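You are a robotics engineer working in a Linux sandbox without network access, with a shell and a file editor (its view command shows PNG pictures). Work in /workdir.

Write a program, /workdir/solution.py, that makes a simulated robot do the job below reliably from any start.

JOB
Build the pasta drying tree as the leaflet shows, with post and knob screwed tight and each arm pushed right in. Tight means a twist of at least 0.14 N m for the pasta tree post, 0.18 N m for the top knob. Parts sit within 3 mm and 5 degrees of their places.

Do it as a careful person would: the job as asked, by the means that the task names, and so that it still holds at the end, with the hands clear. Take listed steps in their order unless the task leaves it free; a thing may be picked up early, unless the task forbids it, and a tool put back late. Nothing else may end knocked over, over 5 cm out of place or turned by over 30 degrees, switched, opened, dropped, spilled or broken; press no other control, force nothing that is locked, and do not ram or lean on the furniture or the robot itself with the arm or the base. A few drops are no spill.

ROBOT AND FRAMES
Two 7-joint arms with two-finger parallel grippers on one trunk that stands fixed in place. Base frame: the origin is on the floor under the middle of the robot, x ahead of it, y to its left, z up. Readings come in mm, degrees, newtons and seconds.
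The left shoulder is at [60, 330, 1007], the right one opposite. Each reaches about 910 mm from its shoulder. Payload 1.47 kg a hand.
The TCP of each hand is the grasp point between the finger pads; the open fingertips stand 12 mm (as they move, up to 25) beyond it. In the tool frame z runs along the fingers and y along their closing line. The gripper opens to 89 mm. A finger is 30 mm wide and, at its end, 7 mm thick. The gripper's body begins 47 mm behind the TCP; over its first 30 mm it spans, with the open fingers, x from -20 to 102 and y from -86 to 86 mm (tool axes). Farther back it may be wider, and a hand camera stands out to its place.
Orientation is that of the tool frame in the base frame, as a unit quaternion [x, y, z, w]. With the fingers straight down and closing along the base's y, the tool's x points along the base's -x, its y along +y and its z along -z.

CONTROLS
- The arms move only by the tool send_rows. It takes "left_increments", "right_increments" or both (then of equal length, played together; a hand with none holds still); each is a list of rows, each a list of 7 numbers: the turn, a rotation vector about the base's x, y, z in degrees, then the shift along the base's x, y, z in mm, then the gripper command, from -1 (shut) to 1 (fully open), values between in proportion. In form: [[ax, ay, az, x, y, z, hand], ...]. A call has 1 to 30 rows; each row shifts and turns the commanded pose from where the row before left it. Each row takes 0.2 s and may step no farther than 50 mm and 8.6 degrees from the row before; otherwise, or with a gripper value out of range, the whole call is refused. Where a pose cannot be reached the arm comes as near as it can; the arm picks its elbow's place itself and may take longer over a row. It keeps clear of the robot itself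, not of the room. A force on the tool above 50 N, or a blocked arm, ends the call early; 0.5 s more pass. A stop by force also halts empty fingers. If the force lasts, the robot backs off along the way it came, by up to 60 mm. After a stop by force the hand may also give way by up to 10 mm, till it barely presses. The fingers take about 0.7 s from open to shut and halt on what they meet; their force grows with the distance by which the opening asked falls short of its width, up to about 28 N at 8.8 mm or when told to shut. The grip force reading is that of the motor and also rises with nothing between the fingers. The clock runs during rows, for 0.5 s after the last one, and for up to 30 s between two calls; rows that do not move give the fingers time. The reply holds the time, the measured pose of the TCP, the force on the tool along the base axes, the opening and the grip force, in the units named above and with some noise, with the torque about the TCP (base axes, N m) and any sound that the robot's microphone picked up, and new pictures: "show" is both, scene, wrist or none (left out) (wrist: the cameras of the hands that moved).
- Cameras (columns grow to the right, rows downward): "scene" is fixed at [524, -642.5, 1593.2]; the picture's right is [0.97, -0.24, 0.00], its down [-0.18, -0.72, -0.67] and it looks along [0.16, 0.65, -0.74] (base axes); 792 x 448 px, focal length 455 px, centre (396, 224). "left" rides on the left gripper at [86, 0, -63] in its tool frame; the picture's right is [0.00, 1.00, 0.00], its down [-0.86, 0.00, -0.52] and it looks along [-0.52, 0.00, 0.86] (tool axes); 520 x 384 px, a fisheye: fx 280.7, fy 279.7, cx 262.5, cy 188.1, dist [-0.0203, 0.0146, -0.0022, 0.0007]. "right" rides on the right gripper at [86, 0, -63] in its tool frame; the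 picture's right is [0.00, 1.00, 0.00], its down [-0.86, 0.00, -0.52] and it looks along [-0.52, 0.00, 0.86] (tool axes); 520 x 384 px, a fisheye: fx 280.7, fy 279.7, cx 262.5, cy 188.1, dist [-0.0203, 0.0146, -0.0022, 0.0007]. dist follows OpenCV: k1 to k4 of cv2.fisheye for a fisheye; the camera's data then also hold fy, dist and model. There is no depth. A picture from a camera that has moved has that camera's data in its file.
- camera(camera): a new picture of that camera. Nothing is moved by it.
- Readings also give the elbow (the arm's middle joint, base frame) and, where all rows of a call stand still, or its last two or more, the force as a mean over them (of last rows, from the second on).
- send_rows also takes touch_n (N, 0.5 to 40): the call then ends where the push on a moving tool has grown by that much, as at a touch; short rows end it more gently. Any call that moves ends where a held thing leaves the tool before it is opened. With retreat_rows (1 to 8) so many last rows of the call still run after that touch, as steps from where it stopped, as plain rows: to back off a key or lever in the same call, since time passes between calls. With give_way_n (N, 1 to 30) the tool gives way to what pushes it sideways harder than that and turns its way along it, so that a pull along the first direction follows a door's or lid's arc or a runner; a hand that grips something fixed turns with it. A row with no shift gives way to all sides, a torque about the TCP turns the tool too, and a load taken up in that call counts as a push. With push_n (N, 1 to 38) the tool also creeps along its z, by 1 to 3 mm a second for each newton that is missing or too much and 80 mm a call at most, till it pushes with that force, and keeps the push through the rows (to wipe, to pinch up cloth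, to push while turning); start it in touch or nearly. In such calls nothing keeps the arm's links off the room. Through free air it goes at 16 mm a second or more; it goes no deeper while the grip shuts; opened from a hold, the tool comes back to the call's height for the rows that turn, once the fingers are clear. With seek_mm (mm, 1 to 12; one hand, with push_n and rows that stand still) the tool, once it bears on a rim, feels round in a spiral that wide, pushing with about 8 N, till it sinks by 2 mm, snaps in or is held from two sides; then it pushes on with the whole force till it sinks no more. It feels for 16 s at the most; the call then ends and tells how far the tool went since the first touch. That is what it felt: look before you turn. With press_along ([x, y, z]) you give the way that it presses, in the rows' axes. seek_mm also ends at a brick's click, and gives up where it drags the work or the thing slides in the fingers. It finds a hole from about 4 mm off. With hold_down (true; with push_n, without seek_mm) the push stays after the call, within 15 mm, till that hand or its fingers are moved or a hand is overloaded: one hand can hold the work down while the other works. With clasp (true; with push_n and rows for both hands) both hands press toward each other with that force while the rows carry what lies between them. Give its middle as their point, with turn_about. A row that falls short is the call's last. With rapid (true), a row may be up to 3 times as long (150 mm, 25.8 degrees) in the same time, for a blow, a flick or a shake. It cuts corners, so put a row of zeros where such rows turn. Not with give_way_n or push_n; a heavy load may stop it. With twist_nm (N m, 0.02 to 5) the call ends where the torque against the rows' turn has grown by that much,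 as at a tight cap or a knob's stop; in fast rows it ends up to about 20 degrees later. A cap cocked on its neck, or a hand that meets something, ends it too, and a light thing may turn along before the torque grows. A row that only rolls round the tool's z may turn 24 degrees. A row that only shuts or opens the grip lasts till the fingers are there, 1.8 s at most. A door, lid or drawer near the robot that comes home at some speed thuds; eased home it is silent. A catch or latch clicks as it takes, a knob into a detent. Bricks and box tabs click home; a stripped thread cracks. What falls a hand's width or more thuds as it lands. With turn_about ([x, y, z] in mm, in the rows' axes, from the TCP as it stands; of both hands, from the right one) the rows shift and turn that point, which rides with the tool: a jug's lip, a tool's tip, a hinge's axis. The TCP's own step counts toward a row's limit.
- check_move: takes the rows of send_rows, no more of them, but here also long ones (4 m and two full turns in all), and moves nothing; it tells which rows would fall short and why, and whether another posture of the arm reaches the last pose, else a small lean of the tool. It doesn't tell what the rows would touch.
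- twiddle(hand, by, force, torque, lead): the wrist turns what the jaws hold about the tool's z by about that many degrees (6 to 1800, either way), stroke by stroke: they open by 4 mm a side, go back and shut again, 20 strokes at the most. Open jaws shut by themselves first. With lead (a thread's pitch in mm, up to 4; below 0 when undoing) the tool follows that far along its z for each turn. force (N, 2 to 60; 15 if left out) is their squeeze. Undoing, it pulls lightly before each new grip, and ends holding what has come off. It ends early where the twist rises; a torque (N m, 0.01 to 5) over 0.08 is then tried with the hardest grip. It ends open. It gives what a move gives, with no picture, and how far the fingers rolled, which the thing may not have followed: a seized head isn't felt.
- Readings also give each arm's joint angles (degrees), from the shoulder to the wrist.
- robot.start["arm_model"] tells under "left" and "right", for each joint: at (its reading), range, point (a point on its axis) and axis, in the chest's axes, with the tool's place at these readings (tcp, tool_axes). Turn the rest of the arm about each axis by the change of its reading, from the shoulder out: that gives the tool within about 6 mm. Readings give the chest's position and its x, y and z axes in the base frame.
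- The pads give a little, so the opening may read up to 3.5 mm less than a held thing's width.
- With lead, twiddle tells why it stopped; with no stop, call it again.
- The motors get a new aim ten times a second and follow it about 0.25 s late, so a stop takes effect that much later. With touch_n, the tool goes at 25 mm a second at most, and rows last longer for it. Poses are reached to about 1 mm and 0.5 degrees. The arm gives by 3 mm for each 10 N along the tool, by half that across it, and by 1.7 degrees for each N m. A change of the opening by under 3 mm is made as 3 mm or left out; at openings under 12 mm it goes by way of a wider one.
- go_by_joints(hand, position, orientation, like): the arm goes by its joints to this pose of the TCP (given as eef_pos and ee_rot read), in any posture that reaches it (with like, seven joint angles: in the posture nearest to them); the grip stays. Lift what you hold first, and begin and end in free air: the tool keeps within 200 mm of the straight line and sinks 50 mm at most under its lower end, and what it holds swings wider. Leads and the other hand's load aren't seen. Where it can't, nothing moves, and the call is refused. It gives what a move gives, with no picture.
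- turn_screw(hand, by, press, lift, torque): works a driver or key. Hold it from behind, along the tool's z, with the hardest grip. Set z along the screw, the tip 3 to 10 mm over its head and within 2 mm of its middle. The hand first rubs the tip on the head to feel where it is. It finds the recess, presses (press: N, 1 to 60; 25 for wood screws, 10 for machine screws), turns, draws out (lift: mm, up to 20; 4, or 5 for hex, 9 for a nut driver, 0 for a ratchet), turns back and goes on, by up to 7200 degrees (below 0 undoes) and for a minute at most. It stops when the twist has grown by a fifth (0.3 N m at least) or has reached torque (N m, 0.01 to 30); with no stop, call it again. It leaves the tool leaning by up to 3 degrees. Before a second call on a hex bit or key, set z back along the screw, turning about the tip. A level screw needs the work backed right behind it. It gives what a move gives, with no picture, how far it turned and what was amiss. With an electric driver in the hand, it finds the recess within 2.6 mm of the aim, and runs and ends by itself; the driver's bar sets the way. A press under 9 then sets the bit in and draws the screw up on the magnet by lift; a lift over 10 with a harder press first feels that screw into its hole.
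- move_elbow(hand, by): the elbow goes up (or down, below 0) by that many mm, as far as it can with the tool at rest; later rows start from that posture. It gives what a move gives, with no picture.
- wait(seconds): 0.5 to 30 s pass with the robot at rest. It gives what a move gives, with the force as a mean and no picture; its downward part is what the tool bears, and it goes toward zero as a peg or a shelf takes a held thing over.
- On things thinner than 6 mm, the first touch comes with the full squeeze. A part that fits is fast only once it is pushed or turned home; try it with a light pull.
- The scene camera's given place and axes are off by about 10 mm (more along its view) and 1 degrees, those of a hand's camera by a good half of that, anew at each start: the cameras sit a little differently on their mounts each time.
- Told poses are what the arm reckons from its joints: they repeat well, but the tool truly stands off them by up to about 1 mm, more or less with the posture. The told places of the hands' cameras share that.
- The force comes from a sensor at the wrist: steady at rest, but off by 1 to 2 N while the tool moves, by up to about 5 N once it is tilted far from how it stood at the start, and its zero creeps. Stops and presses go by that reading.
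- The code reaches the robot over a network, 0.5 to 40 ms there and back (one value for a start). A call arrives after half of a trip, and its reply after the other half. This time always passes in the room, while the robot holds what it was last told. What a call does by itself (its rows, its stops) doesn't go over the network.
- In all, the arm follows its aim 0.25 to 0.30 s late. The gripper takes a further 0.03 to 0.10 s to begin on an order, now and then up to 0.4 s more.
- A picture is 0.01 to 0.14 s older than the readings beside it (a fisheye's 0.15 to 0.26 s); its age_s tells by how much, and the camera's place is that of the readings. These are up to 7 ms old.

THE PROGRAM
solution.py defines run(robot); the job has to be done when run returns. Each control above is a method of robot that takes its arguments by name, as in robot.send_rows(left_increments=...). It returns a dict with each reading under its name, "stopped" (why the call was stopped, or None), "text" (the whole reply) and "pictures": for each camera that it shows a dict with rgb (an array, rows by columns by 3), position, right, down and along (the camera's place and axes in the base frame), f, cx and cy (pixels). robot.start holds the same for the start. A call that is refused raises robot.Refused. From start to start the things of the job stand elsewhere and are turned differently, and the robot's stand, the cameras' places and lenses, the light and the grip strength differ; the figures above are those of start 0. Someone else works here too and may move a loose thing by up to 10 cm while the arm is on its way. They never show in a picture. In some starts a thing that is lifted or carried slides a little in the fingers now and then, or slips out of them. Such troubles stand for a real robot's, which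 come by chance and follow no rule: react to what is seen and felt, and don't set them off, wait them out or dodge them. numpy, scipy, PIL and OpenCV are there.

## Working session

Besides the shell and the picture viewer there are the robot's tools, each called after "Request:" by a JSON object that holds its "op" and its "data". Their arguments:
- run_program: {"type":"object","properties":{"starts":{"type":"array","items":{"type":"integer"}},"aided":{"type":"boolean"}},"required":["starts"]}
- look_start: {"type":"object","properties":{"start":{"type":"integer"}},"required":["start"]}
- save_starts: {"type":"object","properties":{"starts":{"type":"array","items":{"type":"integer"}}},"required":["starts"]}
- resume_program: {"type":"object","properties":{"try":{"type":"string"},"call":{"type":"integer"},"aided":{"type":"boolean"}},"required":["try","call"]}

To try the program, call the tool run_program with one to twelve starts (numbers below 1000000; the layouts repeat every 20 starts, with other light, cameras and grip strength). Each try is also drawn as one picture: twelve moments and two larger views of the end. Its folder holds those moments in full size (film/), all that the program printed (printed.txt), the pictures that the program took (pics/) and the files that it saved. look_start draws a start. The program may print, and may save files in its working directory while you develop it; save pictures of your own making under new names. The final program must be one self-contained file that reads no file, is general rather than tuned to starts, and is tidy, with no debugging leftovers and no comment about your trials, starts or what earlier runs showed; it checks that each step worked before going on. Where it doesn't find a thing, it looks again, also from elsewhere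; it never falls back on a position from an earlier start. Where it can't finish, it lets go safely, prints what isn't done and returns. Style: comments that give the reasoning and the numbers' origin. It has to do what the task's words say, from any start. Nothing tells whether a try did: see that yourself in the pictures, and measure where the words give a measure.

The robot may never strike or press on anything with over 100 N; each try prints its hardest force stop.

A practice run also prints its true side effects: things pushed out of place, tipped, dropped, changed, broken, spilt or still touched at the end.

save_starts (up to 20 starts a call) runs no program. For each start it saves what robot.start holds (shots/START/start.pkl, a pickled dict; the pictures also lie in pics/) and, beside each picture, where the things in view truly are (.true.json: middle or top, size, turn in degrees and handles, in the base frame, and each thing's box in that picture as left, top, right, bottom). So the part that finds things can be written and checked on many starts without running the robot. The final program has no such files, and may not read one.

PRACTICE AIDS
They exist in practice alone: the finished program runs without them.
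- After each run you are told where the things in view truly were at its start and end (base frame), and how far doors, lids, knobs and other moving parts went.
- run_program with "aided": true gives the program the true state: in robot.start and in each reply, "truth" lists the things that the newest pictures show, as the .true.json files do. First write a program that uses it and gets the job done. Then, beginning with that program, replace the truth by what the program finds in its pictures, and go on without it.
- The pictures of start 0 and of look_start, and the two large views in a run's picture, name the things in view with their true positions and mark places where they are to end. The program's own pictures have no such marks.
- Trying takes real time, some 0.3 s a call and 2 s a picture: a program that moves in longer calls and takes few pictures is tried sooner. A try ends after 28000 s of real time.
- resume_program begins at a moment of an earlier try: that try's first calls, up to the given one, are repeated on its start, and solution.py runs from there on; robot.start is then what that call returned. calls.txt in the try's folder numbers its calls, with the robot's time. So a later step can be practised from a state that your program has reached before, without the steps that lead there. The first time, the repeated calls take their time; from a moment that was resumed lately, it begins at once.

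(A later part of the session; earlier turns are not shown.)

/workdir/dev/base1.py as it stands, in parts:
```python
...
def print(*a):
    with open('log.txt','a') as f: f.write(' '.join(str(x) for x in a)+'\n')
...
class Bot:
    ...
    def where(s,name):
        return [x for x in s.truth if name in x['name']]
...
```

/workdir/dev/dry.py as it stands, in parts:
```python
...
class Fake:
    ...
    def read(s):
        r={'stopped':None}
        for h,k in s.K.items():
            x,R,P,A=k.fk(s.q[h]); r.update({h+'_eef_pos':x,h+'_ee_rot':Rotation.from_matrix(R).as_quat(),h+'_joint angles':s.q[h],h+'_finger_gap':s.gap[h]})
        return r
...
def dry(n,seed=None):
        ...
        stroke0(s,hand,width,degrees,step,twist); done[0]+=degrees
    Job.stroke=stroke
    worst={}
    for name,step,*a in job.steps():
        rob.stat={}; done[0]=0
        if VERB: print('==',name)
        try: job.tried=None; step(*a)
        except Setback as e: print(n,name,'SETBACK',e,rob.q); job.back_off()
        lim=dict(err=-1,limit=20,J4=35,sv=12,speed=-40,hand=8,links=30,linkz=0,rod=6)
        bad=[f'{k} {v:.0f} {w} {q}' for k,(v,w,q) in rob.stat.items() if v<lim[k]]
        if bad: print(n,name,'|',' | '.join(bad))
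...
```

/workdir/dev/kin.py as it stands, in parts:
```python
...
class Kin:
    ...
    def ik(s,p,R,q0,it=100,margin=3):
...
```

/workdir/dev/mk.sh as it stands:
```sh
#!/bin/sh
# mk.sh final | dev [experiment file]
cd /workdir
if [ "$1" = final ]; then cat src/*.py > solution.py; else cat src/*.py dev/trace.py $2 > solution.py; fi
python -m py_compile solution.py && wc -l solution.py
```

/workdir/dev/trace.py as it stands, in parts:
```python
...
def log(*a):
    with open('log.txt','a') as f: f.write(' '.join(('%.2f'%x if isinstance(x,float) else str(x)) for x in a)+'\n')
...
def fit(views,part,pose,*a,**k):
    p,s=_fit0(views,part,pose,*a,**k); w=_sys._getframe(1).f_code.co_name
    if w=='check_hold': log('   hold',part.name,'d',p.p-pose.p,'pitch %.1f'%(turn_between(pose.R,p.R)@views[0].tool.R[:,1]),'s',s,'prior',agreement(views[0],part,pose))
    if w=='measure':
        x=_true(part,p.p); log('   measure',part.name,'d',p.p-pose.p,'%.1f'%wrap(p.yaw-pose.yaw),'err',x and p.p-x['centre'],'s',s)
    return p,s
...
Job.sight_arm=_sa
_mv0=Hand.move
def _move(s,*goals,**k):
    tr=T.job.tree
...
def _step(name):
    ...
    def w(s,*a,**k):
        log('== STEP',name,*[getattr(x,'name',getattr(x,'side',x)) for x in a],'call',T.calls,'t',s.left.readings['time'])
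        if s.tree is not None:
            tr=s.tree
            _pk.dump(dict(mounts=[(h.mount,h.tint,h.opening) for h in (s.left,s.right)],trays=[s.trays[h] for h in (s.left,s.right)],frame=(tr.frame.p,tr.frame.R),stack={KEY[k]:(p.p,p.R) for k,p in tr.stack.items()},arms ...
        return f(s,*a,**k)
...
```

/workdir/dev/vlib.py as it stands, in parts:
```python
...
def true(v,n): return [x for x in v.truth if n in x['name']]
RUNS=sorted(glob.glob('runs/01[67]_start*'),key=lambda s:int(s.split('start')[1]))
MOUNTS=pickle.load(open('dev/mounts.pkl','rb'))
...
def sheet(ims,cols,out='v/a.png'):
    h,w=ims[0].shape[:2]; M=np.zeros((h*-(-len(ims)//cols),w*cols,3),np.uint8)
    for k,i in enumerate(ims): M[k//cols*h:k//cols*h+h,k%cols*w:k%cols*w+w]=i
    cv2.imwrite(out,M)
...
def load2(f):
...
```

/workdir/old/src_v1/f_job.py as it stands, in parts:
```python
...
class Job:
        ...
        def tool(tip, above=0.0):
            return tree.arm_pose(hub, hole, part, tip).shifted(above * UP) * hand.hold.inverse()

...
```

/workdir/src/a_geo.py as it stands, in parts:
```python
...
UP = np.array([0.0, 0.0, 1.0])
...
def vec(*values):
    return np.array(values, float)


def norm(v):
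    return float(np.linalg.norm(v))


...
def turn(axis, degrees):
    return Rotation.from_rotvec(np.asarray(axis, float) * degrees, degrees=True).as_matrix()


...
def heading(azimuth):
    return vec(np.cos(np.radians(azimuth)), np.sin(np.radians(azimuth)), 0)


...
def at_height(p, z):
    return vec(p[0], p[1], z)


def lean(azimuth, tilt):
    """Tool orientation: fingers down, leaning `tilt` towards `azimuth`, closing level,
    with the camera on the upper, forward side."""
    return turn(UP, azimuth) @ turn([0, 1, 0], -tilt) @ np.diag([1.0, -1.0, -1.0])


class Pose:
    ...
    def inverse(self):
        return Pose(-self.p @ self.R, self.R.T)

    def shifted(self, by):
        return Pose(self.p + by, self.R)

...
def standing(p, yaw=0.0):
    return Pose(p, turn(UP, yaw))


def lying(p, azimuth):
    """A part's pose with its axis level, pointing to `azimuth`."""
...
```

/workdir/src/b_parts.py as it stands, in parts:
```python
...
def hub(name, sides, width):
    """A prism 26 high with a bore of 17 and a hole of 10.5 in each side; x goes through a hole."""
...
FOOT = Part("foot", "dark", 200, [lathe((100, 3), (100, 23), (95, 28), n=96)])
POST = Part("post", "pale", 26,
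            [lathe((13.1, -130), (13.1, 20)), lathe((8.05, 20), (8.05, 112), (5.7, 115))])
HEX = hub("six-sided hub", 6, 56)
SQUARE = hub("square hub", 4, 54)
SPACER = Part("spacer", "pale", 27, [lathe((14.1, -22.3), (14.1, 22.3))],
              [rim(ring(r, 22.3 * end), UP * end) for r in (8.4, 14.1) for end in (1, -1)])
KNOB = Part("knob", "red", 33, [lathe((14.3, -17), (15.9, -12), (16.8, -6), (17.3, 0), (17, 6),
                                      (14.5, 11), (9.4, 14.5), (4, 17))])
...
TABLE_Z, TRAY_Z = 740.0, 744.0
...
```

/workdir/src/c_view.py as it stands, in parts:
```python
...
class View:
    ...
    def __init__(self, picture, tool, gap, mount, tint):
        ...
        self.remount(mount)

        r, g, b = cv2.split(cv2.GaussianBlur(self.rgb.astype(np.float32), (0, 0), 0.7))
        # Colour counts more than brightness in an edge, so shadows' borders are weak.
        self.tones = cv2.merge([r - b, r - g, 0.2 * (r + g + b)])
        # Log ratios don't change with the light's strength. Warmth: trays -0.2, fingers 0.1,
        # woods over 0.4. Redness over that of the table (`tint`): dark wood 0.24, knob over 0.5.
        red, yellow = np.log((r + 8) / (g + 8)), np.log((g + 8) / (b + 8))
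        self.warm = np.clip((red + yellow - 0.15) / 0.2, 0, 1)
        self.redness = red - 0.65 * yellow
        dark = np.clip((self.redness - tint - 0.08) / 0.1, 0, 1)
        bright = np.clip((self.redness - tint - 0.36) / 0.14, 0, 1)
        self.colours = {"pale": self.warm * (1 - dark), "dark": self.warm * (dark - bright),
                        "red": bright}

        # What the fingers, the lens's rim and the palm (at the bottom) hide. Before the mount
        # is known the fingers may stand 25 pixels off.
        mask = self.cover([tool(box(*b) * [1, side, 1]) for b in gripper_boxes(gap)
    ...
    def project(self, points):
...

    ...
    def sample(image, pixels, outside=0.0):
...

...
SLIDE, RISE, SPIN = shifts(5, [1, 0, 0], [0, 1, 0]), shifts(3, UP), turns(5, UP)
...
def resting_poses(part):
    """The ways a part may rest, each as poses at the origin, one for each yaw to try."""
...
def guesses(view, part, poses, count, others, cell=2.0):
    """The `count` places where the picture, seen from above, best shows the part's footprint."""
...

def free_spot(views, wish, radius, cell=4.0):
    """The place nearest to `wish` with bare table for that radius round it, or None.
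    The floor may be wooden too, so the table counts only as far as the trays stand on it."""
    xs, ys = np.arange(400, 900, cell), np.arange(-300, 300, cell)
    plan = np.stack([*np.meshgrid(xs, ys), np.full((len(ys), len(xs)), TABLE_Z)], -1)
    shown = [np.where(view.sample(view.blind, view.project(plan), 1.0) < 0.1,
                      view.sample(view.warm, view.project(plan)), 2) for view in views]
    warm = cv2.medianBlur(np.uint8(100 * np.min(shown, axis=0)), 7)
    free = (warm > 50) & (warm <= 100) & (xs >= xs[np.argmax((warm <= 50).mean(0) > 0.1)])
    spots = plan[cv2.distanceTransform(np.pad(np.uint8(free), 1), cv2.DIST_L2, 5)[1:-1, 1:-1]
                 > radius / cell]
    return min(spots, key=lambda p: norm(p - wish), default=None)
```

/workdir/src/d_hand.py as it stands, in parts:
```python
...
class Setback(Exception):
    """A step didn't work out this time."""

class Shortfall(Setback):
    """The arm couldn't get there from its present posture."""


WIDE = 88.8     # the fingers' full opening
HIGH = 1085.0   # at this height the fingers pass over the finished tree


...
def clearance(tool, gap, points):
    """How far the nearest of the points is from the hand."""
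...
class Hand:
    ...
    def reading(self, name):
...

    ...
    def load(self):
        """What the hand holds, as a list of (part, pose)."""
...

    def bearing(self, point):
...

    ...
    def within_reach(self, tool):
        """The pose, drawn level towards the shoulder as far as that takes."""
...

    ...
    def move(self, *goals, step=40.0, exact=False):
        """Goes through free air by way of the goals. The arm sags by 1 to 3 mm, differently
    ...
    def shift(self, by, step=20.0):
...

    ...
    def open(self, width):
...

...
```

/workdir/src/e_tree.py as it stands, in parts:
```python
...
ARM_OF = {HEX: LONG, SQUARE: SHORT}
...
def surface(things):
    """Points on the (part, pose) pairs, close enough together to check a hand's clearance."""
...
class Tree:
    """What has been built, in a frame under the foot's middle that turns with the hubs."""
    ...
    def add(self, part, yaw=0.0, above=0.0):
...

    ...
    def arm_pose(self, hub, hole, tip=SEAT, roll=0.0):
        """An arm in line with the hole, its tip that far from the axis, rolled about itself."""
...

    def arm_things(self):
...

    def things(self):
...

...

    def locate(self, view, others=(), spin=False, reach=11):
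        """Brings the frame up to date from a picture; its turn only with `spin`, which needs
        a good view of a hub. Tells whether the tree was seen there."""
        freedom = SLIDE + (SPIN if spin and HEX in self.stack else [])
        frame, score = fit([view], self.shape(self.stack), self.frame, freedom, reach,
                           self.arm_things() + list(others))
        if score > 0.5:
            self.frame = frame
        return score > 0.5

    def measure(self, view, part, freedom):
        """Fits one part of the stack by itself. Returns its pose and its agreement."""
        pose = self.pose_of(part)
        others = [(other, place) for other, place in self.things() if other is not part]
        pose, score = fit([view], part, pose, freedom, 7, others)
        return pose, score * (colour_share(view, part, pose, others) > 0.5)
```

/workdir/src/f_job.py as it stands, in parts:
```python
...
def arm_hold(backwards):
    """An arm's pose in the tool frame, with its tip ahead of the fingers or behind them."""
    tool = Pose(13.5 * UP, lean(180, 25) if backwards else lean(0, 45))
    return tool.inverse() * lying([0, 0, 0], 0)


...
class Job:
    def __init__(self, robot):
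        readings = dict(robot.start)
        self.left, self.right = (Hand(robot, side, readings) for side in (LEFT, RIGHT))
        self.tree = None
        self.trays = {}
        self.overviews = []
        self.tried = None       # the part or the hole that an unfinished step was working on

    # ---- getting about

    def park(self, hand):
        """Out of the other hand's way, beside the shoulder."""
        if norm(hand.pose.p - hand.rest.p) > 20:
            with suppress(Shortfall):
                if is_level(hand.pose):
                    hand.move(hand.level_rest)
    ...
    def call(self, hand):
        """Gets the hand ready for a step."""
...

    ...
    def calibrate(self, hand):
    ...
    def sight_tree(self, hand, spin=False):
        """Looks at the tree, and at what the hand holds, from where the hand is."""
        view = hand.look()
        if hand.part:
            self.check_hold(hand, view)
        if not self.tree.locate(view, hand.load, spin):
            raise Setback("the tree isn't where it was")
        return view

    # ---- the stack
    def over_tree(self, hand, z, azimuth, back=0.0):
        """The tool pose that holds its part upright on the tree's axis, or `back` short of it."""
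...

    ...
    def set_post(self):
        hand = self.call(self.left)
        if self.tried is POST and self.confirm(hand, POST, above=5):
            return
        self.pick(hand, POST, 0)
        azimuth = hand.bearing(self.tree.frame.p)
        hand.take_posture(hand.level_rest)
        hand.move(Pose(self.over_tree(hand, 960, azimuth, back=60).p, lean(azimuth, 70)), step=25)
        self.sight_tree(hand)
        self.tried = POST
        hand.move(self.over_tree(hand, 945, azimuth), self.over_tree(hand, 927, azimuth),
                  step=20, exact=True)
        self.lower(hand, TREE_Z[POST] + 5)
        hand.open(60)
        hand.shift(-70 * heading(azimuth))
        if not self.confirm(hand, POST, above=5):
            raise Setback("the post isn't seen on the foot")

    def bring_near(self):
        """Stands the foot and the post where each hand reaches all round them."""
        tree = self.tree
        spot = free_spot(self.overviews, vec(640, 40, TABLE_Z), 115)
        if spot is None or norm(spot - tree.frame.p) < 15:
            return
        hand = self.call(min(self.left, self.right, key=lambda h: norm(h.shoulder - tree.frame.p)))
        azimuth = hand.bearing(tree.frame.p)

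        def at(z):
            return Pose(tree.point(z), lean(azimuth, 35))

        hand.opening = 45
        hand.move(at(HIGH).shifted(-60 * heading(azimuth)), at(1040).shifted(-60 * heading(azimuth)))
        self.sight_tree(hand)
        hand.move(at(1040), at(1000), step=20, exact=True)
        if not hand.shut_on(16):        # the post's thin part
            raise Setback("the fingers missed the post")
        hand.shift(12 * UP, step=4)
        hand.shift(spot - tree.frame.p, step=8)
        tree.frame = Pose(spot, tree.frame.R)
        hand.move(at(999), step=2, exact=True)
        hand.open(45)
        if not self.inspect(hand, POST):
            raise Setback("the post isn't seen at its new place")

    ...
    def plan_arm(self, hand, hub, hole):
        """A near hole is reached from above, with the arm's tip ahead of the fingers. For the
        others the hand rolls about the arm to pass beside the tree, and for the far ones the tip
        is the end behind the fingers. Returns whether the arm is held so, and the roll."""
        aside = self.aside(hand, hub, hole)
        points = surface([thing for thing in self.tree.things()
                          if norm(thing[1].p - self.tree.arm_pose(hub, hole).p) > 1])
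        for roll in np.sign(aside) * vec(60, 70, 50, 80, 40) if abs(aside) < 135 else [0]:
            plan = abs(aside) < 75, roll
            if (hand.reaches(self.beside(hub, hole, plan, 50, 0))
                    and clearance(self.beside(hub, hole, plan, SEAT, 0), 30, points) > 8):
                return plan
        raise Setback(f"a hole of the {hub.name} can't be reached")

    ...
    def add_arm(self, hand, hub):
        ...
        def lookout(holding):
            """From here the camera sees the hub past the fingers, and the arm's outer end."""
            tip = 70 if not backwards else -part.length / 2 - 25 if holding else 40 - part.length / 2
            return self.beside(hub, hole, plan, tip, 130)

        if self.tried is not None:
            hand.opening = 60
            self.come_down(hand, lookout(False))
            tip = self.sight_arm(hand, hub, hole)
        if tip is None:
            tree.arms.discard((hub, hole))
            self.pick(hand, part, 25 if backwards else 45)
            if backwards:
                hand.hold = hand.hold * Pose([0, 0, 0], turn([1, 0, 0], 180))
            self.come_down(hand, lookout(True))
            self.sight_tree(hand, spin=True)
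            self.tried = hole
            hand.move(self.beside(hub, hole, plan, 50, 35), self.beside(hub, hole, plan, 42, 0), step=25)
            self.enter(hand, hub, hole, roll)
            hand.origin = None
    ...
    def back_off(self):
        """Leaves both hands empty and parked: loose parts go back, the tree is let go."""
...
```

```bash
cd /workdir && cat > dev/tab.py <<'E'
# joint margins for arm insertion: holds x rolls per hole
import sys,pickle,glob
sys.path.insert(0,'/workdir/dev')
from kin import Kin
exec(''.join(open(f).read() for f in sorted(glob.glob('/workdir/src/*.py'))))
st=pickle.load(open('/workdir/shots/0/start.pkl','rb'))
def hold(L): return Pose(13.5*UP,lean(180,-L) if L<0 else lean(0,L)).inverse()*lying([0,0,0],0)
def sim(kin,hand,path):
    q,_=kin.ik(path[0].p,path[0].R,[0,0,0,120,0,50,0]); m=999;j4=999;E=0
    for a,b in zip(path,path[1:]):
        rows=hand.rows(a,b,40); x,R=a.p,a.R
        for r in rows:
            R=turn(r[:3],1)@R; x=x+r[3:]; q,e=kin.ik(x,R,q,it=4,margin=0)
            m=min(m,np.minimum(q-kin.rng[:,0],kin.rng[:,1]-q)[[0,1,2,4,5,6]].min()); j4=min(j4,q[3]); E=max(E,e)
    return m,j4,E
job=Job.__new__(Job)
side=sys.argv[1]; hub=HEX if side=='left' else SQUARE; part=ARM_OF[hub]
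hand=Hand(None,side,{}); kin=Kin(st,side)
res={}
SP=[(640,40),(660,75),(655,-5)]
for spot in SP:
    tree=job.tree=Tree(standing([*spot,740]))
    for p in(POST,HEX,SPACER,SQUARE,KNOB): tree.add(p)
    if hub is SQUARE: tree.arms={(HEX,i) for i in range(6)}
    for hole in sorted(range(hub.sides),key=lambda h:abs(job.aside(hand,hub,h))):
        aside=job.aside(hand,hub,hole); P=surface(tree.things())
        for L in (45,25,10,-10,-25):
            if (L<0 and abs(aside)>135) or (L>0 and abs(aside)<45): continue
            for roll in (0,15,30,45,60,75):
                def bes(tip,away):
                    pose=tree.arm_pose(hub,hole,tip,roll*np.sign(aside)); return pose.shifted(-away*pose.R[:,0])*hold(L).inverse()
                look=bes(40 if L>0 else -part.length/2-25,130)
                top=hand.within_reach(Pose(at_height(look.p,max(look.p[2],1115)),look.R))
                m,j4,E=sim(kin,hand,[Pose([680,330*hand.sign,1085],lean(0,22)),top,look,bes(50,35),bes(42,0),bes(10,0),bes(10,40),bes(40 if L>0 else 40-part.length/2,130)])
                c=clearance(bes(10,0),30,P)
                k=(hole,L,roll); o=res.get(k,(999,999,0,999,[])); res[k]=(min(m,o[0]),min(j4,o[1]),max(E,o[2]),min(c,o[3]),o[4]+[int(aside)])
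        tree.arms.add((hub,hole))
for hole,L in sorted({k[:2] for k in res}):
    r=[res[hole,L,x] for x in (0,15,30,45,60,75)]
    print(hole,r[0][4],'L%3d'%L,' | '.join('    -     ' if x[2]>3 or x[0]<5 else '%3d %3d %2d'%(x[0],x[1],x[3]) for x in r))
E
(python dev/tab.py left > /tmp/t1 2>&1 & python dev/tab.py right > /tmp/t2 2>&1; wait); echo "rolls 0 15 30 45 60 75: limit margin, J4, clearance"; cat /tmp/t1; echo; cat /tmp/t2
```

```text
rolls 0 15 30 45 60 75: limit margin, J4, clearance
0 [-153, -156, -150] L 10  97  79  0 | 104  94  0 | 103  94  0 | 101  94  0 |  85  94  0 |  73  94  0
0 [-153, -156, -150] L 25 104  95 15 | 100  96 12 |  94  97 14 |  80  97 21 |  59  97  0 |  50  96  0
0 [-153, -156, -150] L 45  75  98 48 |  56  99 49 |     -      |     -      |   8 100 12 |  12  98  0
1 [-93, -96, -90] L-25     -      |  60  61  0 |  38  93  0 |   6  97  0 |     -      |     -     
1 [-93, -96, -90] L-10     -      |  69  64  9 |  52  95 11 |  23  96 18 |     -      |     -     
1 [-93, -96, -90] L 10     -      |  58  53  0 |  40  91  0 |     -      |  33  98 18 |  26  99 34
1 [-93, -96, -90] L 25     -      |  47  51 12 |  26  83 17 |     -      |     -      |  27 100 53
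1 [-93, -96, -90] L 45     -      |  39  37 45 |  19  67 49 |     -      |     -      |     -     
2 [-33, -36, -30] L-25     -      |  62  43  0 |  68  60  0 |  69  67  5 |  68  71 15 |  52  74 25
2 [-33, -36, -30] L-10     -      |     -      |     -      |  55  36 26 |  57  48 36 |  55  52 47
3 [26, 23, 29] L-25     -      |  61  42  0 |  68  60  0 |  70  67  0 |  69  70  6 |  66  71 22
3 [26, 23, 29] L-10     -      |     -      |     -      |  53  32 20 |  57  46 27 |  53  48 43
4 [86, 83, 89] L-25     -      |  63  61  0 |  45  94  0 |  10  98  5 |  17  99 15 |  12  99 25
4 [86, 83, 89] L-10     -      |  73  64 10 |  64  94 17 |  40  97 26 |     -      |     -     
4 [86, 83, 89] L 10     -      |  58  51  0 |  40  90  0 |   7  95  0 |     -      |     -     
4 [86, 83, 89] L 25     -      |  50  50 15 |  31  80 17 |     -      |     -      |     -     
4 [86, 83, 89] L 45     -      |     -      |  25  61 49 |     -      |     -      |     -     
5 [146, 143, 149] L 10  97  78  0 | 104  94  0 | 100  96  0 |  93  98  1 |  72  99 18 |  58  99 34
5 [146, 143, 149] L 25 104  94 11 | 102  96 12 |  93  98 17 |     -      |  40 100 44 |  33 100 53
5 [146, 143, 149] L 45  71  97 45 |  53  98 45 |  31 100 49 |  52 100 49 |  31 101 49 |   9 100 49

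0 [147, 145, 151] L 10  76  31 24 |  94  74 23 |  99  93 24 | 101  93 16 |  93  93  0 |  75  93  0
0 [147, 145, 151] L 25  94  69 26 | 101  92 26 | 104  95 26 | 101  95 26 |  70  96  7 |  51  95  1
0 [147, 145, 151] L 45  89  91 22 |  78  97 22 |     -      |     -      |     -      |   6  97 22
1 [-122, -124, -118] L-25     -      |     -      |     -      |     -      |     -      |     -     
1 [-122, -124, -118] L-10     -      |     -      |  28  47 28 |   6  79 28 |     -      |     -     
1 [-122, -124, -118] L 10     -      |  89  68 23 |  98  94 24 |  99  97 28 |  62  98 31 |  21  99 20
1 [-122, -124, -118] L 25     -      |  83  80 26 |  70  96 26 |  34  97 26 |     -      |     -     
1 [-122, -124, -118] L 45  77  59 22 |  59  89 22 |  38  97 22 |  10  98 22 |  14  99 22 |  25 100 18
2 [-32, -34, -28] L-25     -      |     -      |  67  46 15 |  72  62 19 |  73  68 21 |  72  71 20
2 [-32, -34, -28] L-10     -      |     -      |     -      |     -      |  61  45 28 |  61  54 26
3 [57, 55, 61] L-25     -      |  62  32 14 |  78  70 15 |  82  82 19 |  36  82 21 |  13  87 20
3 [57, 55, 61] L-10     -      |     -      |  69  49 28 |  77  70 28 |  77  78 28 |  49  84 24
3 [57, 55, 61] L 10     -      |     -      |     -      |   6  34 28 |     -      |     -     
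3 [57, 55, 61] L 25     -      |     -      |     -      |     -      |     -      |     -     
3 [57, 55, 61] L 45     -      |     -      |     -      |     -      |     -      |     -     
```

```bash
cd /workdir && sed -e 's/for L in (45,25,10,-10,-25)/for L in (40,35,-20)/; s/(0,15,30,45,60,75)/(0,18,24,30,50,70)/g; s/abs(aside)>135) or (L>0 and abs(aside)<45)/abs(aside)>80) or (L>0 and abs(aside)<70)/' dev/tab.py > /tmp/tab2.py; (python /tmp/tab2.py left > /tmp/t1 2>&1 & python /tmp/tab2.py right > /tmp/t2 2>&1; wait); echo "rolls 0 18 24 30 50 70"; cat /tmp/t1; echo; cat /tmp/t2
```

```text
rolls 0 18 24 30 50 70
0 [-153, -156, -150] L 35  96  97 31 |  90  97 30 |  85  97 31 |  86  98 32 |  37  99 23 |  32  97  0
0 [-153, -156, -150] L 40  86  97 40 |     -      |     -      |     -      |  18 100 27 |  22  98  0
1 [-93, -96, -90] L 35     -      |  38  49 29 |  30  64 30 |  21  76 33 |     -      |     -     
1 [-93, -96, -90] L 40     -      |  36  48 37 |  28  61 39 |  20  72 41 |     -      |     -     
2 [-33, -36, -30] L-20     -      |  53  25  0 |  61  42  0 |  65  50  2 |  66  62 15 |  63  68 29
3 [26, 23, 29] L-20     -      |     -      |  60  40  2 |  64  49  3 |  67  62  7 |  64  66 24
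4 [86, 83, 89] L 35     -      |  44  49 31 |  36  58 31 |  27  72 33 |     -      |     -     
4 [86, 83, 89] L 40     -      |  43  46 39 |  35  53 40 |  26  67 43 |     -      |     -     
5 [146, 143, 149] L 35  88  96 28 |  75  98 29 |  66  98 30 |     -      |  53 100 48 |  13 101 50
5 [146, 143, 149] L 40  80  96 36 |  60  98 37 |  47  99 39 |     -      |  51 100 49 |  19 100 49

0 [147, 145, 151] L 35  98  82 24 | 102  96 24 | 102  96 24 |  99  96 24 |  60  97 24 |  33  97 16
0 [147, 145, 151] L 40  97  87 23 |  88  96 23 |  84  96 23 |  77  97 23 |  26  97 23 |  19  97 23
1 [-122, -124, -118] L 35  80  46 24 |  67  90 24 |  60  96 24 |  51  96 24 |   5  98 24 |  37  99 22
1 [-122, -124, -118] L 40  81  53 23 |  61  92 23 |  53  96 23 |  43  97 23 |     -      |  35 100 22
2 [-32, -34, -28] L-20     -      |     -      |     -      |  56  23 21 |  70  58 23 |  70  66 24
3 [57, 55, 61] L-20     -      |  61  28 20 |  72  53 21 |  76  64 21 |  81  80 23 |  32  85 24
```

```bash
cd /workdir && python - <<'E'
def sub(f,a,b,n=1):
    s=open(f).read(); assert s.count(a)>=1,(f,a); assert n==0 or s.count(a)==n,(a,s.count(a)); open(f,'w').write(s.replace(a,b))
D,J='src/d_hand.py','src/f_job.py'
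sub(J,'''        for roll in np.sign(aside) * vec(60, 70, 50, 80, 40) if abs(aside) < 135 else [0]:
            plan = abs(aside) < 75, roll
''','''        # From the arm's model: these rolls keep the elbow bent and the joints off their stops.
        best = np.interp(abs(aside), (35, 57, 85, 125, 140), (72, 48, 24, 18, 0))
        for roll in best + vec(0, 8, -8, 16):
            plan = abs(aside) < 75, np.sign(aside) * roll
''')
sub(J,"tip = 70 if not backwards else","tip = 40 if not backwards else")
sub(J,"lean(180, 25) if backwards else lean(0, 45))","lean(180, 25) if backwards else lean(0, 35))")
sub(J,"25 if backwards else 45)","25 if backwards else 35)")
E
cat > /tmp/p.py <<'E'
import sys,pickle,glob
sys.path.insert(0,'/workdir/dev')
from kin import Kin
exec(''.join(open(f).read() for f in sorted(glob.glob('/workdir/src/*.py'))))
np.set_printoptions(precision=0,suppress=True)
st=pickle.load(open('/workdir/shots/0/start.pkl','rb')); kin=Kin(st,'left'); hand=Hand(None,'left',{})
for c in((641,103),(667,53),(733,-90)):
  for off in(-35,-20,0,20,35):
    az=hand.bearing(vec(*c,0))+off
    path=[hand.level_rest,Pose(vec(*c,930)-60*heading(az),lean(az,70)),Pose(vec(*c,915),lean(az,90)),Pose(vec(*c,873),lean(az,90)),Pose(vec(*c,873)-70*heading(az),lean(az,90))]
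    q,_=kin.ik(path[0].p,path[0].R,[0,0,0,120,0,-60,0]); out=[]
    for a,b in zip(path,path[1:]):
        x,R=a.p,a.R
        for r in hand.rows(a,b,20):
            R=turn(r[:3],1)@R; x=x+r[3:]; q,e=kin.ik(x,R,q,it=4,margin=-30)
        out.append(q)
    print(c,off,[int(o[5]) for o in out],out[2])
E
python /tmp/p.py
```

```text
(641, 103) -35 [-58, -72, -73, -80] [ -8.  62.  11. 102. -62. -74.  10.]
(641, 103) -20 [-56, -76, -79, -87] [  1.  57.   8. 115. -36. -79.  -1.]
(641, 103) 0 [-57, -81, -85, -95] [ 17.  55.   5. 120.  -1. -85.  -4.]
(641, 103) 20 [-59, -80, -82, -91] [ 33.  57.   1. 114.  33. -83.  -6.]
(641, 103) 35 [-63, -77, -79, -86] [ 43.  61.  -2. 101.  57. -79. -14.]
(667, 53) -35 [-54, -66, -67, -74] [ -5.  67.  14.  90. -64. -67.  15.]
(667, 53) -20 [-51, -70, -72, -81] [  4.  61.  10. 105. -37. -73.   2.]
(667, 53) 0 [-52, -75, -78, -88] [ 20.  58.   5. 111.  -1. -79.  -4.]
(667, 53) 20 [-55, -74, -76, -86] [ 36.  60.   0. 104.  33. -77.  -9.]
(667, 53) 35 [-60, -72, -73, -81] [ 46.  66.  -3.  88.  58. -74. -20.]
(733, -90) -35 [-49, -49, -48, -55] [  9.  91.  25.  35. -89. -49.  46.]
(733, -90) -20 [-33, -48, -49, -61] [ 11.  80.  20.  62. -49. -49.  13.]
(733, -90) 0 [-38, -55, -57, -69] [ 28.  73.   7.  74.  -2. -57.  -5.]
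(733, -90) 20 [-40, -53, -53, -66] [ 46.  80.  -6.  60.  42. -54. -21.]
(733, -90) 35 [-53, -51, -48, -55] [ 54.  90. -24.  35.  87. -49. -46.]
```

```bash
cd /workdir && python - <<'E'
def sub(f,a,b,n=1):
    s=open(f).read(); assert s.count(a)>=1,(f,a); assert n==0 or s.count(a)==n,(a,s.count(a)); open(f,'w').write(s.replace(a,b))
D,J='src/d_hand.py','src/f_job.py'
sub(J,'''        hand.move(Pose(self.over_tree(hand, 960, azimuth, back=60).p, lean(azimuth, 70)), step=25)
''','''        stand_off = Pose(self.over_tree(hand, 960, azimuth, back=70).p, lean(azimuth, 70))
        hand.move(stand_off, step=25)
''')
sub(J,'''        hand.open(60)
        hand.shift(-70 * heading(azimuth))
''','''        hand.open(60)
        hand.move(stand_off, step=20)
''')
E
cat > dev/dall.sh <<'E'
#!/bin/sh
cd /workdir
(python dev/dry.py 0 1 2 3 4 5 6 7 8 9 > /tmp/d1 2>&1 & python dev/dry.py 10 11 12 13 14 15 16 17 18 19 > /tmp/d2 2>&1; wait)
cat /tmp/d1 /tmp/d2 | wc -l; cat /tmp/d1 /tmp/d2 | sed 's/  */ /g' | cut -c1-170 | head -${1:-25}
E
chmod +x dev/dall.sh; sed -i 's/limit=20,/limit=12,/' dev/dry.py; dev/dall.sh 30
```

```text
8
5 finding the foot | sv 8 calibrate [ 62. 23. -45. 120. -76. -12. 88.]
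6 the six-sided hub on the post | limit 8 take [ -22. 35. 25. 117. 134. 24. -167.]
8 the post on the foot | limit 9 lower [ 17. 55. 5. 122. -1. -86. -4.]
10 the post on the foot | err -1 rise [ 41. 22. -31. 113. -97. -16. 97.] | sv 7 rise [ 41. 22. -31. 113. -97. -16. 97.]
11 the post on the foot | sv 8 rise [ 43. 22. -32. 112. -97. -17. 97.]
12 the post tight | speed -41 stroke [-28. 68. 47. 99. -64. -28. -3.]
12 the six-sided hub on the post | limit 7 take [ -26. 34. 27. 120. 133. 24. -168.]
14 the post on the foot | sv 10 rise [ 17. 19. -3. 120. -68. -8. 62.]
```

```bash
cd /workdir && grep -B4 "tree isn't" runs/023_start1/log.txt | cut -c1-170 | head -12;  grep -B4 "tree isn't" runs/023_start5/log.txt | cut -c1-170 | head -24; grep locate runs/023_start6/log.txt | head -12 | cut -c1-100
```

```text
   screw.move l t165 [723.7  61.9 892.7] az-22.1 F [-1.2  1.4  0.3] Tz-0.11 g40.0 J 48 55 -37 108 -5 -53 33 
LOOK 019_screw t166 call 125
   TRUE foot [727  68 761] y-97 t0; post [727  68 903] y112 t0;
   locate False by [0. 0.] 0.0 err [-2.1 -3.1] False s 0.05
SETBACK the tree isn't where it was
--
   screw.move l t217 [729.3  69.4 892.1] az-21.2 F [-1.3  1.2  0.3] Tz-0.09 g40.0 J 155 -89 -97 105 11 -58 -90 
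LOOK 022_screw t218 call 161
   TRUE foot [724  65 761] y-96 t0; post [724  65 902] y35 t0;
   locate False by [0. 0.] 0.0 err [2.7 2.6] False s 0.02
SETBACK the tree isn't where it was
   screw.move l t210 [645.6  33.3 885.5] az-27.0 F [0.6 0.2 0.2] Tz-0.05 g40.0 J 131 -98 -97 121 -172 47 77 
LOOK 019_screw t211 call 157
   TRUE foot [645  38 761] y-98 t0; post [645  38 900] y131 t0;
   locate False by [0. 0.] 0.0 err [ 1.6 -3.9] False s 0.03
SETBACK the tree isn't where it was
--
   screw.move l t242 [646.1  36.9 889.9] az-26.9 F [0.4 0.9 0.3] Tz-0.09 g40.0 J 152 -89 -98 121 9 -65 -87 
LOOK 021_screw t243 call 178
   TRUE foot [649  44 761] y-102 t0; post [649  44 900] y9 t0;
   locate False by [0. 0.] 0.0 err [-3.1 -6.2] False s 0.02
SETBACK the tree isn't where it was
--
   screw.move l t275 [650.3  43.5 889.3] az-26.9 F [0.4 0.3 0.2] Tz-0.07 g40.0 J 30 42 -6 123 -2 -60 5 
LOOK 023_screw t276 call 196
   TRUE foot [647  47 761] y-101 t0; post [647  47 899] y-117 t0;
   locate False by [0. 0.] 0.0 err [ 2.2 -3.4] False s 0.05
SETBACK the tree isn't where it was
--
   screw.move l t355 [644.3  46.8 892.6] az-25.9 F [0.4 0.6 0. ] Tz-0.08 g40.0 J 2 44 28 124 3 -60 -20 
LOOK 027_screw t356 call 253
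   TRUE foot [644  46 761] y-104 t0; post [644  46 898] y-111 t0;
   locate False by [0. 0.] 0.0 err [1. 1.] False s 0.09
SETBACK the tree isn't where it was
--
   locate True by [-0.3  0.5] 0.0 err [-0.9 -0.2] False s 0.88
   locate True by [-0.  -0.2] 0.0 err [-1.  -0.4] False s 0.92
   locate True by [1.2 0. ] 0.0 err [ 0.3 -0.3] False s 0.93
   locate True by [ 0.5 -1. ] 0.0 err [-0.2 -0.3] False s 0.89
   locate True by [-0.9  2.3] 0.0 err [-0.2  0. ] False s 0.89
   locate True by [-0.2  2. ] 0.0 err [-0.4 -0. ] False s 0.89
   locate True by [-1.3  2.5] 0.0 err [-0.6  0.5] False s 0.92
   locate True by [-1.   1.4] 0.0 err [-0.6  0.9] False s 0.94
   locate True by [0.1 0.1] 0.0 err [ 0.5 -0. ] False s 0.83
   locate True by [ 0.2 -1. ] 0.0 err [-0.3 -0.1] False s 0.80
   locate True by [0.5 0.1] 0.0 err [0.2 0.1] False s 0.79
   locate True by [-1.4  1.5] 0.0 err [-0.2  0.5] False s 0.81
```

```bash
cd /workdir && python - <<'E'
def sub(f,a,b,n=1):
    s=open(f).read(); assert s.count(a)>=1,(f,a); assert n==0 or s.count(a)==n,(a,s.count(a)); open(f,'w').write(s.replace(a,b))
D,J,T='src/d_hand.py','src/f_job.py','src/e_tree.py'
s=open(T).read(); i=s.index("    def locate"); j=s.index("    def measure")
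s=s[:i]+'''    def locate(self, view, others=(), spin=False, starts=None):
        """Brings the frame up to date from a picture; its turn only with `spin`, which needs
        a good view of a hub. Tells whether the tree was seen there."""
        freedom = SLIDE + (SPIN if spin and HEX in self.stack else [])
        shape, others = self.shape(self.stack), self.arm_things() + list(others)
        fits = [fit([view], shape, start, freedom, 11, others) for start in starts or [self.frame]]
        if fits[0][1] < 0.7:        # from close by, a few mm are more pixels than a fit spans
            fits += [fit([view], shape, fits[0][0].shifted(6 * heading(a)), freedom, 11, others)
                     for a in range(0, 360, 60)]
        frame, score = max(fits, key=lambda f: f[1])
        if score > 0.5:
            self.frame = frame
        return score > 0.5

'''+s[j:]
open(T,'w').write(s)
sub(D,'''class Shortfall(Setback):
    """The arm couldn't get there from its present posture."""
''','''class Shortfall(Setback):
    """The arm couldn't get there from its present posture."""


class TreeLost(Setback):
    """The tree isn't seen where it was."""
''')
sub(J,'''            raise Setback("the tree isn't where it was")
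        return view
''','''            raise TreeLost("the tree isn't where it was")
        return view

    def find_tree(self):
        """Looks for the tree afresh from above, in case it has been moved."""
        hand, tree = self.call(self.right), self.tree
        for y in (0, 120, -120):
            hand.move(Pose([560, y, HIGH + 30], lean(0, 31)))
            view = hand.look()
            for foot in guesses(view, FOOT, resting_poses(FOOT)[0], 1, ()):
                yaws = tree.frame.yaw + vec(0, 10, -10, 20, -20, 30, -30)
                if tree.locate(view, spin=True, starts=[standing(foot.p, yaw) for yaw in yaws]):
                    return
        raise TreeLost("the tree wasn't found again")
''')
sub(J,'''        self.tried = None
        for tries_left in range(6)[::-1]:
            try:
                return step(*details)
            except Setback:
                self.back_off()
                if not tries_left:
                    raise
''','''        self.tried, lost = None, False
        for tries_left in range(6)[::-1]:
            try:
                if lost:
                    self.find_tree()
                return step(*details)
            except Setback as trouble:
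                lost = isinstance(trouble, TreeLost)
                self.back_off()
                if not tries_left:
                    raise
''')
sub('dev/trace.py',"_mv0=Hand.move\n","""_re0=Hand.raise_elbow
def _re(s):
    j=s.reading('joint angles'); p=s.pose.p; _re0(s)
    if abs(j[2])>20: log('   elbow',j,s.reading('joint angles'),s.pose.p-p,s.readings['text'][:80].replace('\\n',' '))
Hand.raise_elbow=_re
_tp0=Hand.take_posture
def _tp(s,g):
    j=s.reading('joint angles'); t=s.readings['time']; _tp0(s,g)
    if s.readings['time']>t: log('   posture',np.int32(j),np.int32(s.reading('joint angles')),s.pose.p,'dt',s.readings['time']-t,s.readings.get('stopped'))
Hand.take_posture=_tp
_mv0=Hand.move
""")
sub('dev/trace.py',"""n=T.n),open('state_%04d.pk'""","""n=T.n,over=[(v.picture,v.tool.p,v.tool.R,v.gap) for v in s.overviews] if name=='bring_near' else None),open('state_%04d.pk'""")
E
cat > /tmp/fs.py <<'E'
exec(open('dev/vlib.py').read())
for r in RUNS:
    n=int(r.split('start')[1]); M=MOUNTS[r] if r in MOUNTS else MOUNTS.get(n)
    vs=[load(r+'/c%s0.pkl'%h,M) for h in 'rl']
    s=free_spot(vs,vec(640,40,740),115); print(n,np.int32(true(vs[0],'foot')[0]['centre'][:2]),s)
E
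python /tmp/fs.py 2>&1 | tail -22; dev/mk.sh dev
```

```text
1 [724  62] [672.  64. 740.]
2 [689  38] [668.  68. 740.]
3 [691  39] [692.  52. 740.]
4 [705  92] [700.  56. 740.]
5 [648  33] [668.  68. 740.]
6 [733 -90] [688.   8. 740.]
7 [681 -13] [660.  48. 740.]
8 [641 103] [688.  52. 740.]
9 [716  64] [688.  40. 740.]
10 [667  53] [668.  56. 740.]
11 [666  52] None
12 [711 -57] [700.   0. 740.]
13 [719  98] [688.  88. 740.]
14 [679  59] [688.  40. 740.]
15 [723  46] [680.  76. 740.]
16 [720  64] [684.  44. 740.]
17 [725 115] [692.  48. 740.]
18 [702  62] [672.  60. 740.]
1568 solution.py
```

```bash
cd /workdir && cat > /tmp/fs.py <<'E'
exec(open('dev/vlib.py').read())
ims=[]
for r in [RUNS[i] for i in (2,5,7,10,11,16)]:
    n=int(r.split('start')[1]); M=MOUNTS[r] if r in MOUNTS else MOUNTS.get(n)
    views=[load(r+'/c%s0.pkl'%h,M) for h in 'rl']; cell=2
    xs, ys = np.arange(400, 900, cell), np.arange(-300, 300, cell)
    plan = np.stack([*np.meshgrid(xs, ys), np.full((len(ys), len(xs)), TABLE_Z)], -1)
    shown = [np.where(view.sample(view.blind, view.project(plan), 1.0) < 0.1, view.sample(view.warm, view.project(plan)), 2) for view in views]
    w=cv2.cvtColor(np.uint8(120*np.min(shown,0)),cv2.COLOR_GRAY2BGR)
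    im=np.hstack([v.sample(v.rgb,v.project(plan))[...,::-1] for v in views]+[w]).copy(); cv2.putText(im,str(n),(4,16),0,.6,(0,255,255)); ims.append(im); print(views[0].tool.p)
sheet(ims,2)
E
python /tmp/fs.py
```

```text
[ 640.7 -219.7 1066.4]
[ 640.2 -219.5 1066.4]
[ 640.1 -220.  1066.2]
[ 640.  -219.7 1067.5]
[ 639.7 -220.2 1066.6]
[ 640.1 -219.6 1066.5]
```

View /workdir/v/a.png

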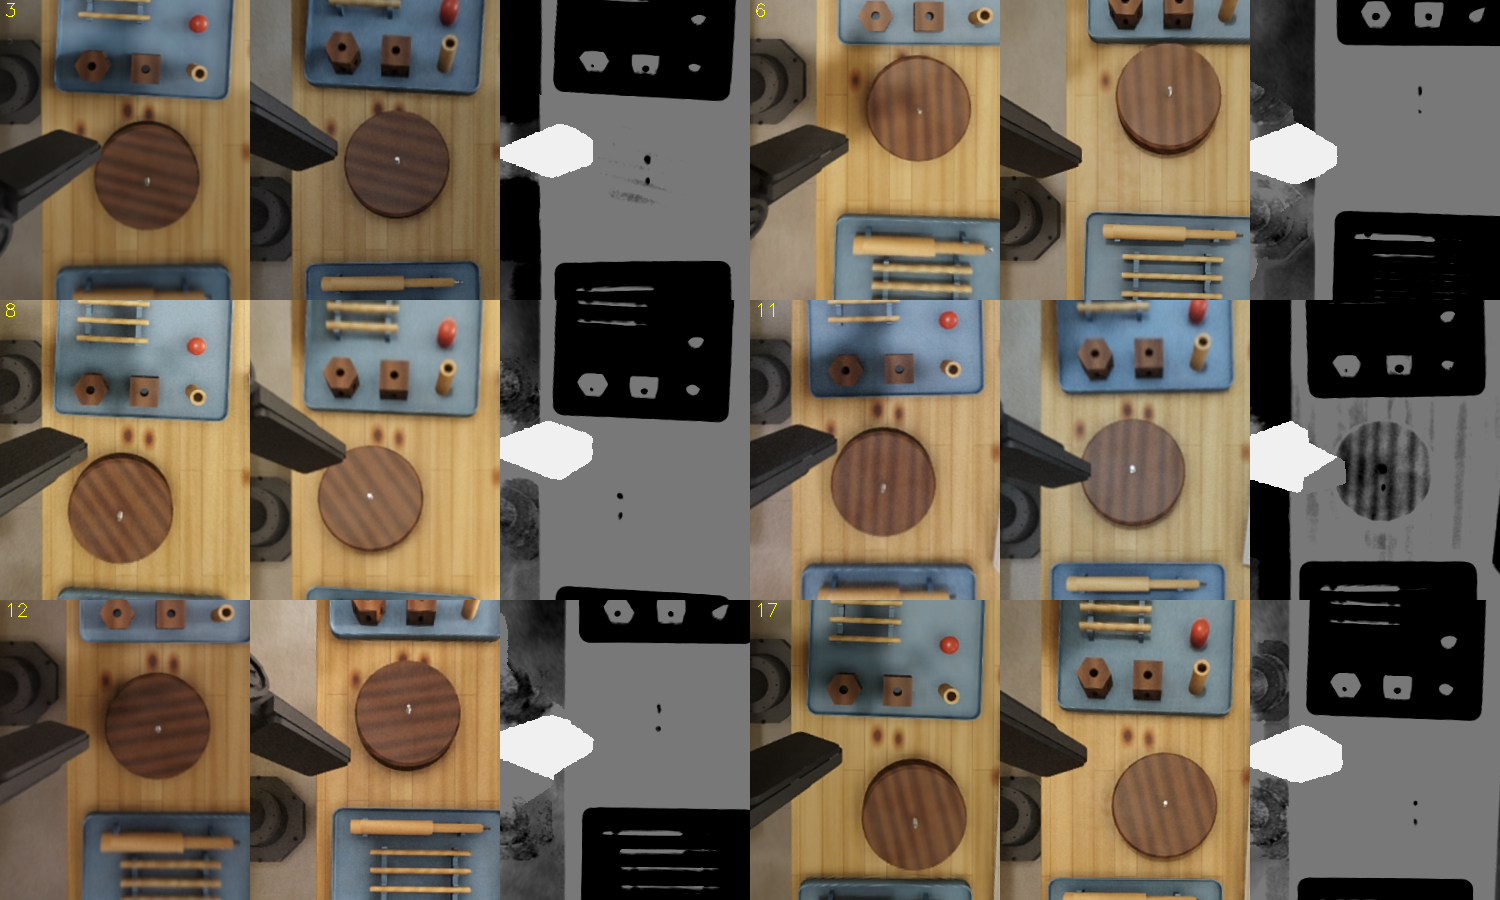

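```bash
cd /workdir && python - <<'E'
def sub(f,a,b,n=1):
    s=open(f).read(); assert s.count(a)>=1,(f,a); assert n==0 or s.count(a)==n,(a,s.count(a)); open(f,'w').write(s.replace(a,b))
V='src/c_view.py'
sub(V,'''        self.warm = np.clip((red + yellow - 0.15) / 0.2, 0, 1)
''','''        self.warmth = red + yellow
        self.warm = np.clip((self.warmth - 0.15) / 0.2, 0, 1)
''')
s=open(V).read(); i=s.index("\ndef free_spot")
s=s[:i]+'''def free_spot(views, foot, wish, radius, cell=4.0):
    """The place nearest to `wish` with bare table for that radius round it, or None."""
    xs, ys = np.arange(400, 900, cell), np.arange(-300, 300, cell)
    plan = np.stack([*np.meshgrid(xs, ys), np.full((len(ys), len(xs)), TABLE_Z)], -1)
    under_foot = np.linalg.norm(plan - foot, axis=2) < 100
    seen, wooden = under_foot.copy(), np.ones(plan.shape[:2], bool)
    for view in views:
        pixels = view.project(plan)
        shown = view.sample(view.blind, pixels, 1.0) < 0.1
        warmth = cv2.medianBlur(view.sample(view.warmth, pixels), 5)
        wooden &= ~shown | under_foot | (warmth > np.percentile(warmth[shown], 75) - 0.4)
        seen |= shown
    # The floor may be wooden too, so the table counts only as far as the trays reach.
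    front = max(xs[(wooden.mean(0) > 0.9) & (xs < foot[0])], default=0) - 15
    free = np.pad(np.uint8(seen & wooden & (xs > front)), 1)
    spots = plan[cv2.distanceTransform(free, cv2.DIST_L2, 5)[1:-1, 1:-1] > radius / cell]
    return min(spots, key=lambda p: norm(p - wish), default=None)


'''
open(V,'w').write(s)
sub('src/f_job.py',"free_spot(self.overviews, vec(640, 40, TABLE_Z), 115)","free_spot(self.overviews, tree.frame.p, vec(640, 40, TABLE_Z), 115)")
E
cat > /tmp/fs.py <<'E'
exec(open('dev/vlib.py').read())
for r in RUNS:
    n=int(r.split('start')[1]); M=MOUNTS[r] if r in MOUNTS else MOUNTS.get(n)
    vs=[load(r+'/c%s0.pkl'%h,M) for h in 'rl']; f=vec(*true(vs[0],'foot')[0]['centre'][:2],740)
    s=free_spot(vs,f,vec(640,40,740),115); print(n,f[:2],s,end='; ')
print()
for n in(1,2,5,6):
    vs=[load2(f) for f in sorted(glob.glob(f'runs/023_start{n}/*calibrate.pkl'))[::5]]; f=vec(*true(vs[0],'foot')[0]['centre'][:2],740)
    print(n,vs[0].tool.p,f,free_spot(vs,f,vec(640,40,740),115))
E
python /tmp/fs.py; dev/mk.sh dev
```

```text
1 [724.  62.] [680.  64. 740.]; 2 [689.  38.] [672.  68. 740.]; 3 [691.  39.] [692.  56. 740.]; 4 [705.  92.] [704.  48. 740.]; 5 [648.  33.] [660.  48. 740.]; 6 [733. -90.] [688.  12. 740.]; 7 [681. -13.] [668.  48. 740.]; 8 [641. 103.] [692.  52. 740.]; 9 [716.  64.] [688.  44. 740.]; 10 [667.  53.] [668.  68. 740.]; 11 [666.  52.] [680.  48. 740.]; 12 [711. -57.] [700.   0. 740.]; 13 [719.  98.] [700.  72. 740.]; 14 [679.  59.] [692.  44. 740.]; 15 [723.  46.] [696.  48. 740.]; 16 [720.  64.] [680.  68. 740.]; 17 [725. 115.] [696.  52. 740.]; 18 [702.  62.] [672.  68. 740.]; 
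1 [ 559.2 -119.9 1060.3] [724.  62. 740.] [664.  40. 740.]
2 [ 559.7 -119.6 1059.9] [689.  38. 740.] [640.  40. 740.]
5 [ 559.7 -120.1 1059.5] [648.  33. 740.] [640.  40. 740.]
6 [ 560.  -120.  1059.8] [733. -90. 740.] [664.  12. 740.]
1575 solution.py
```

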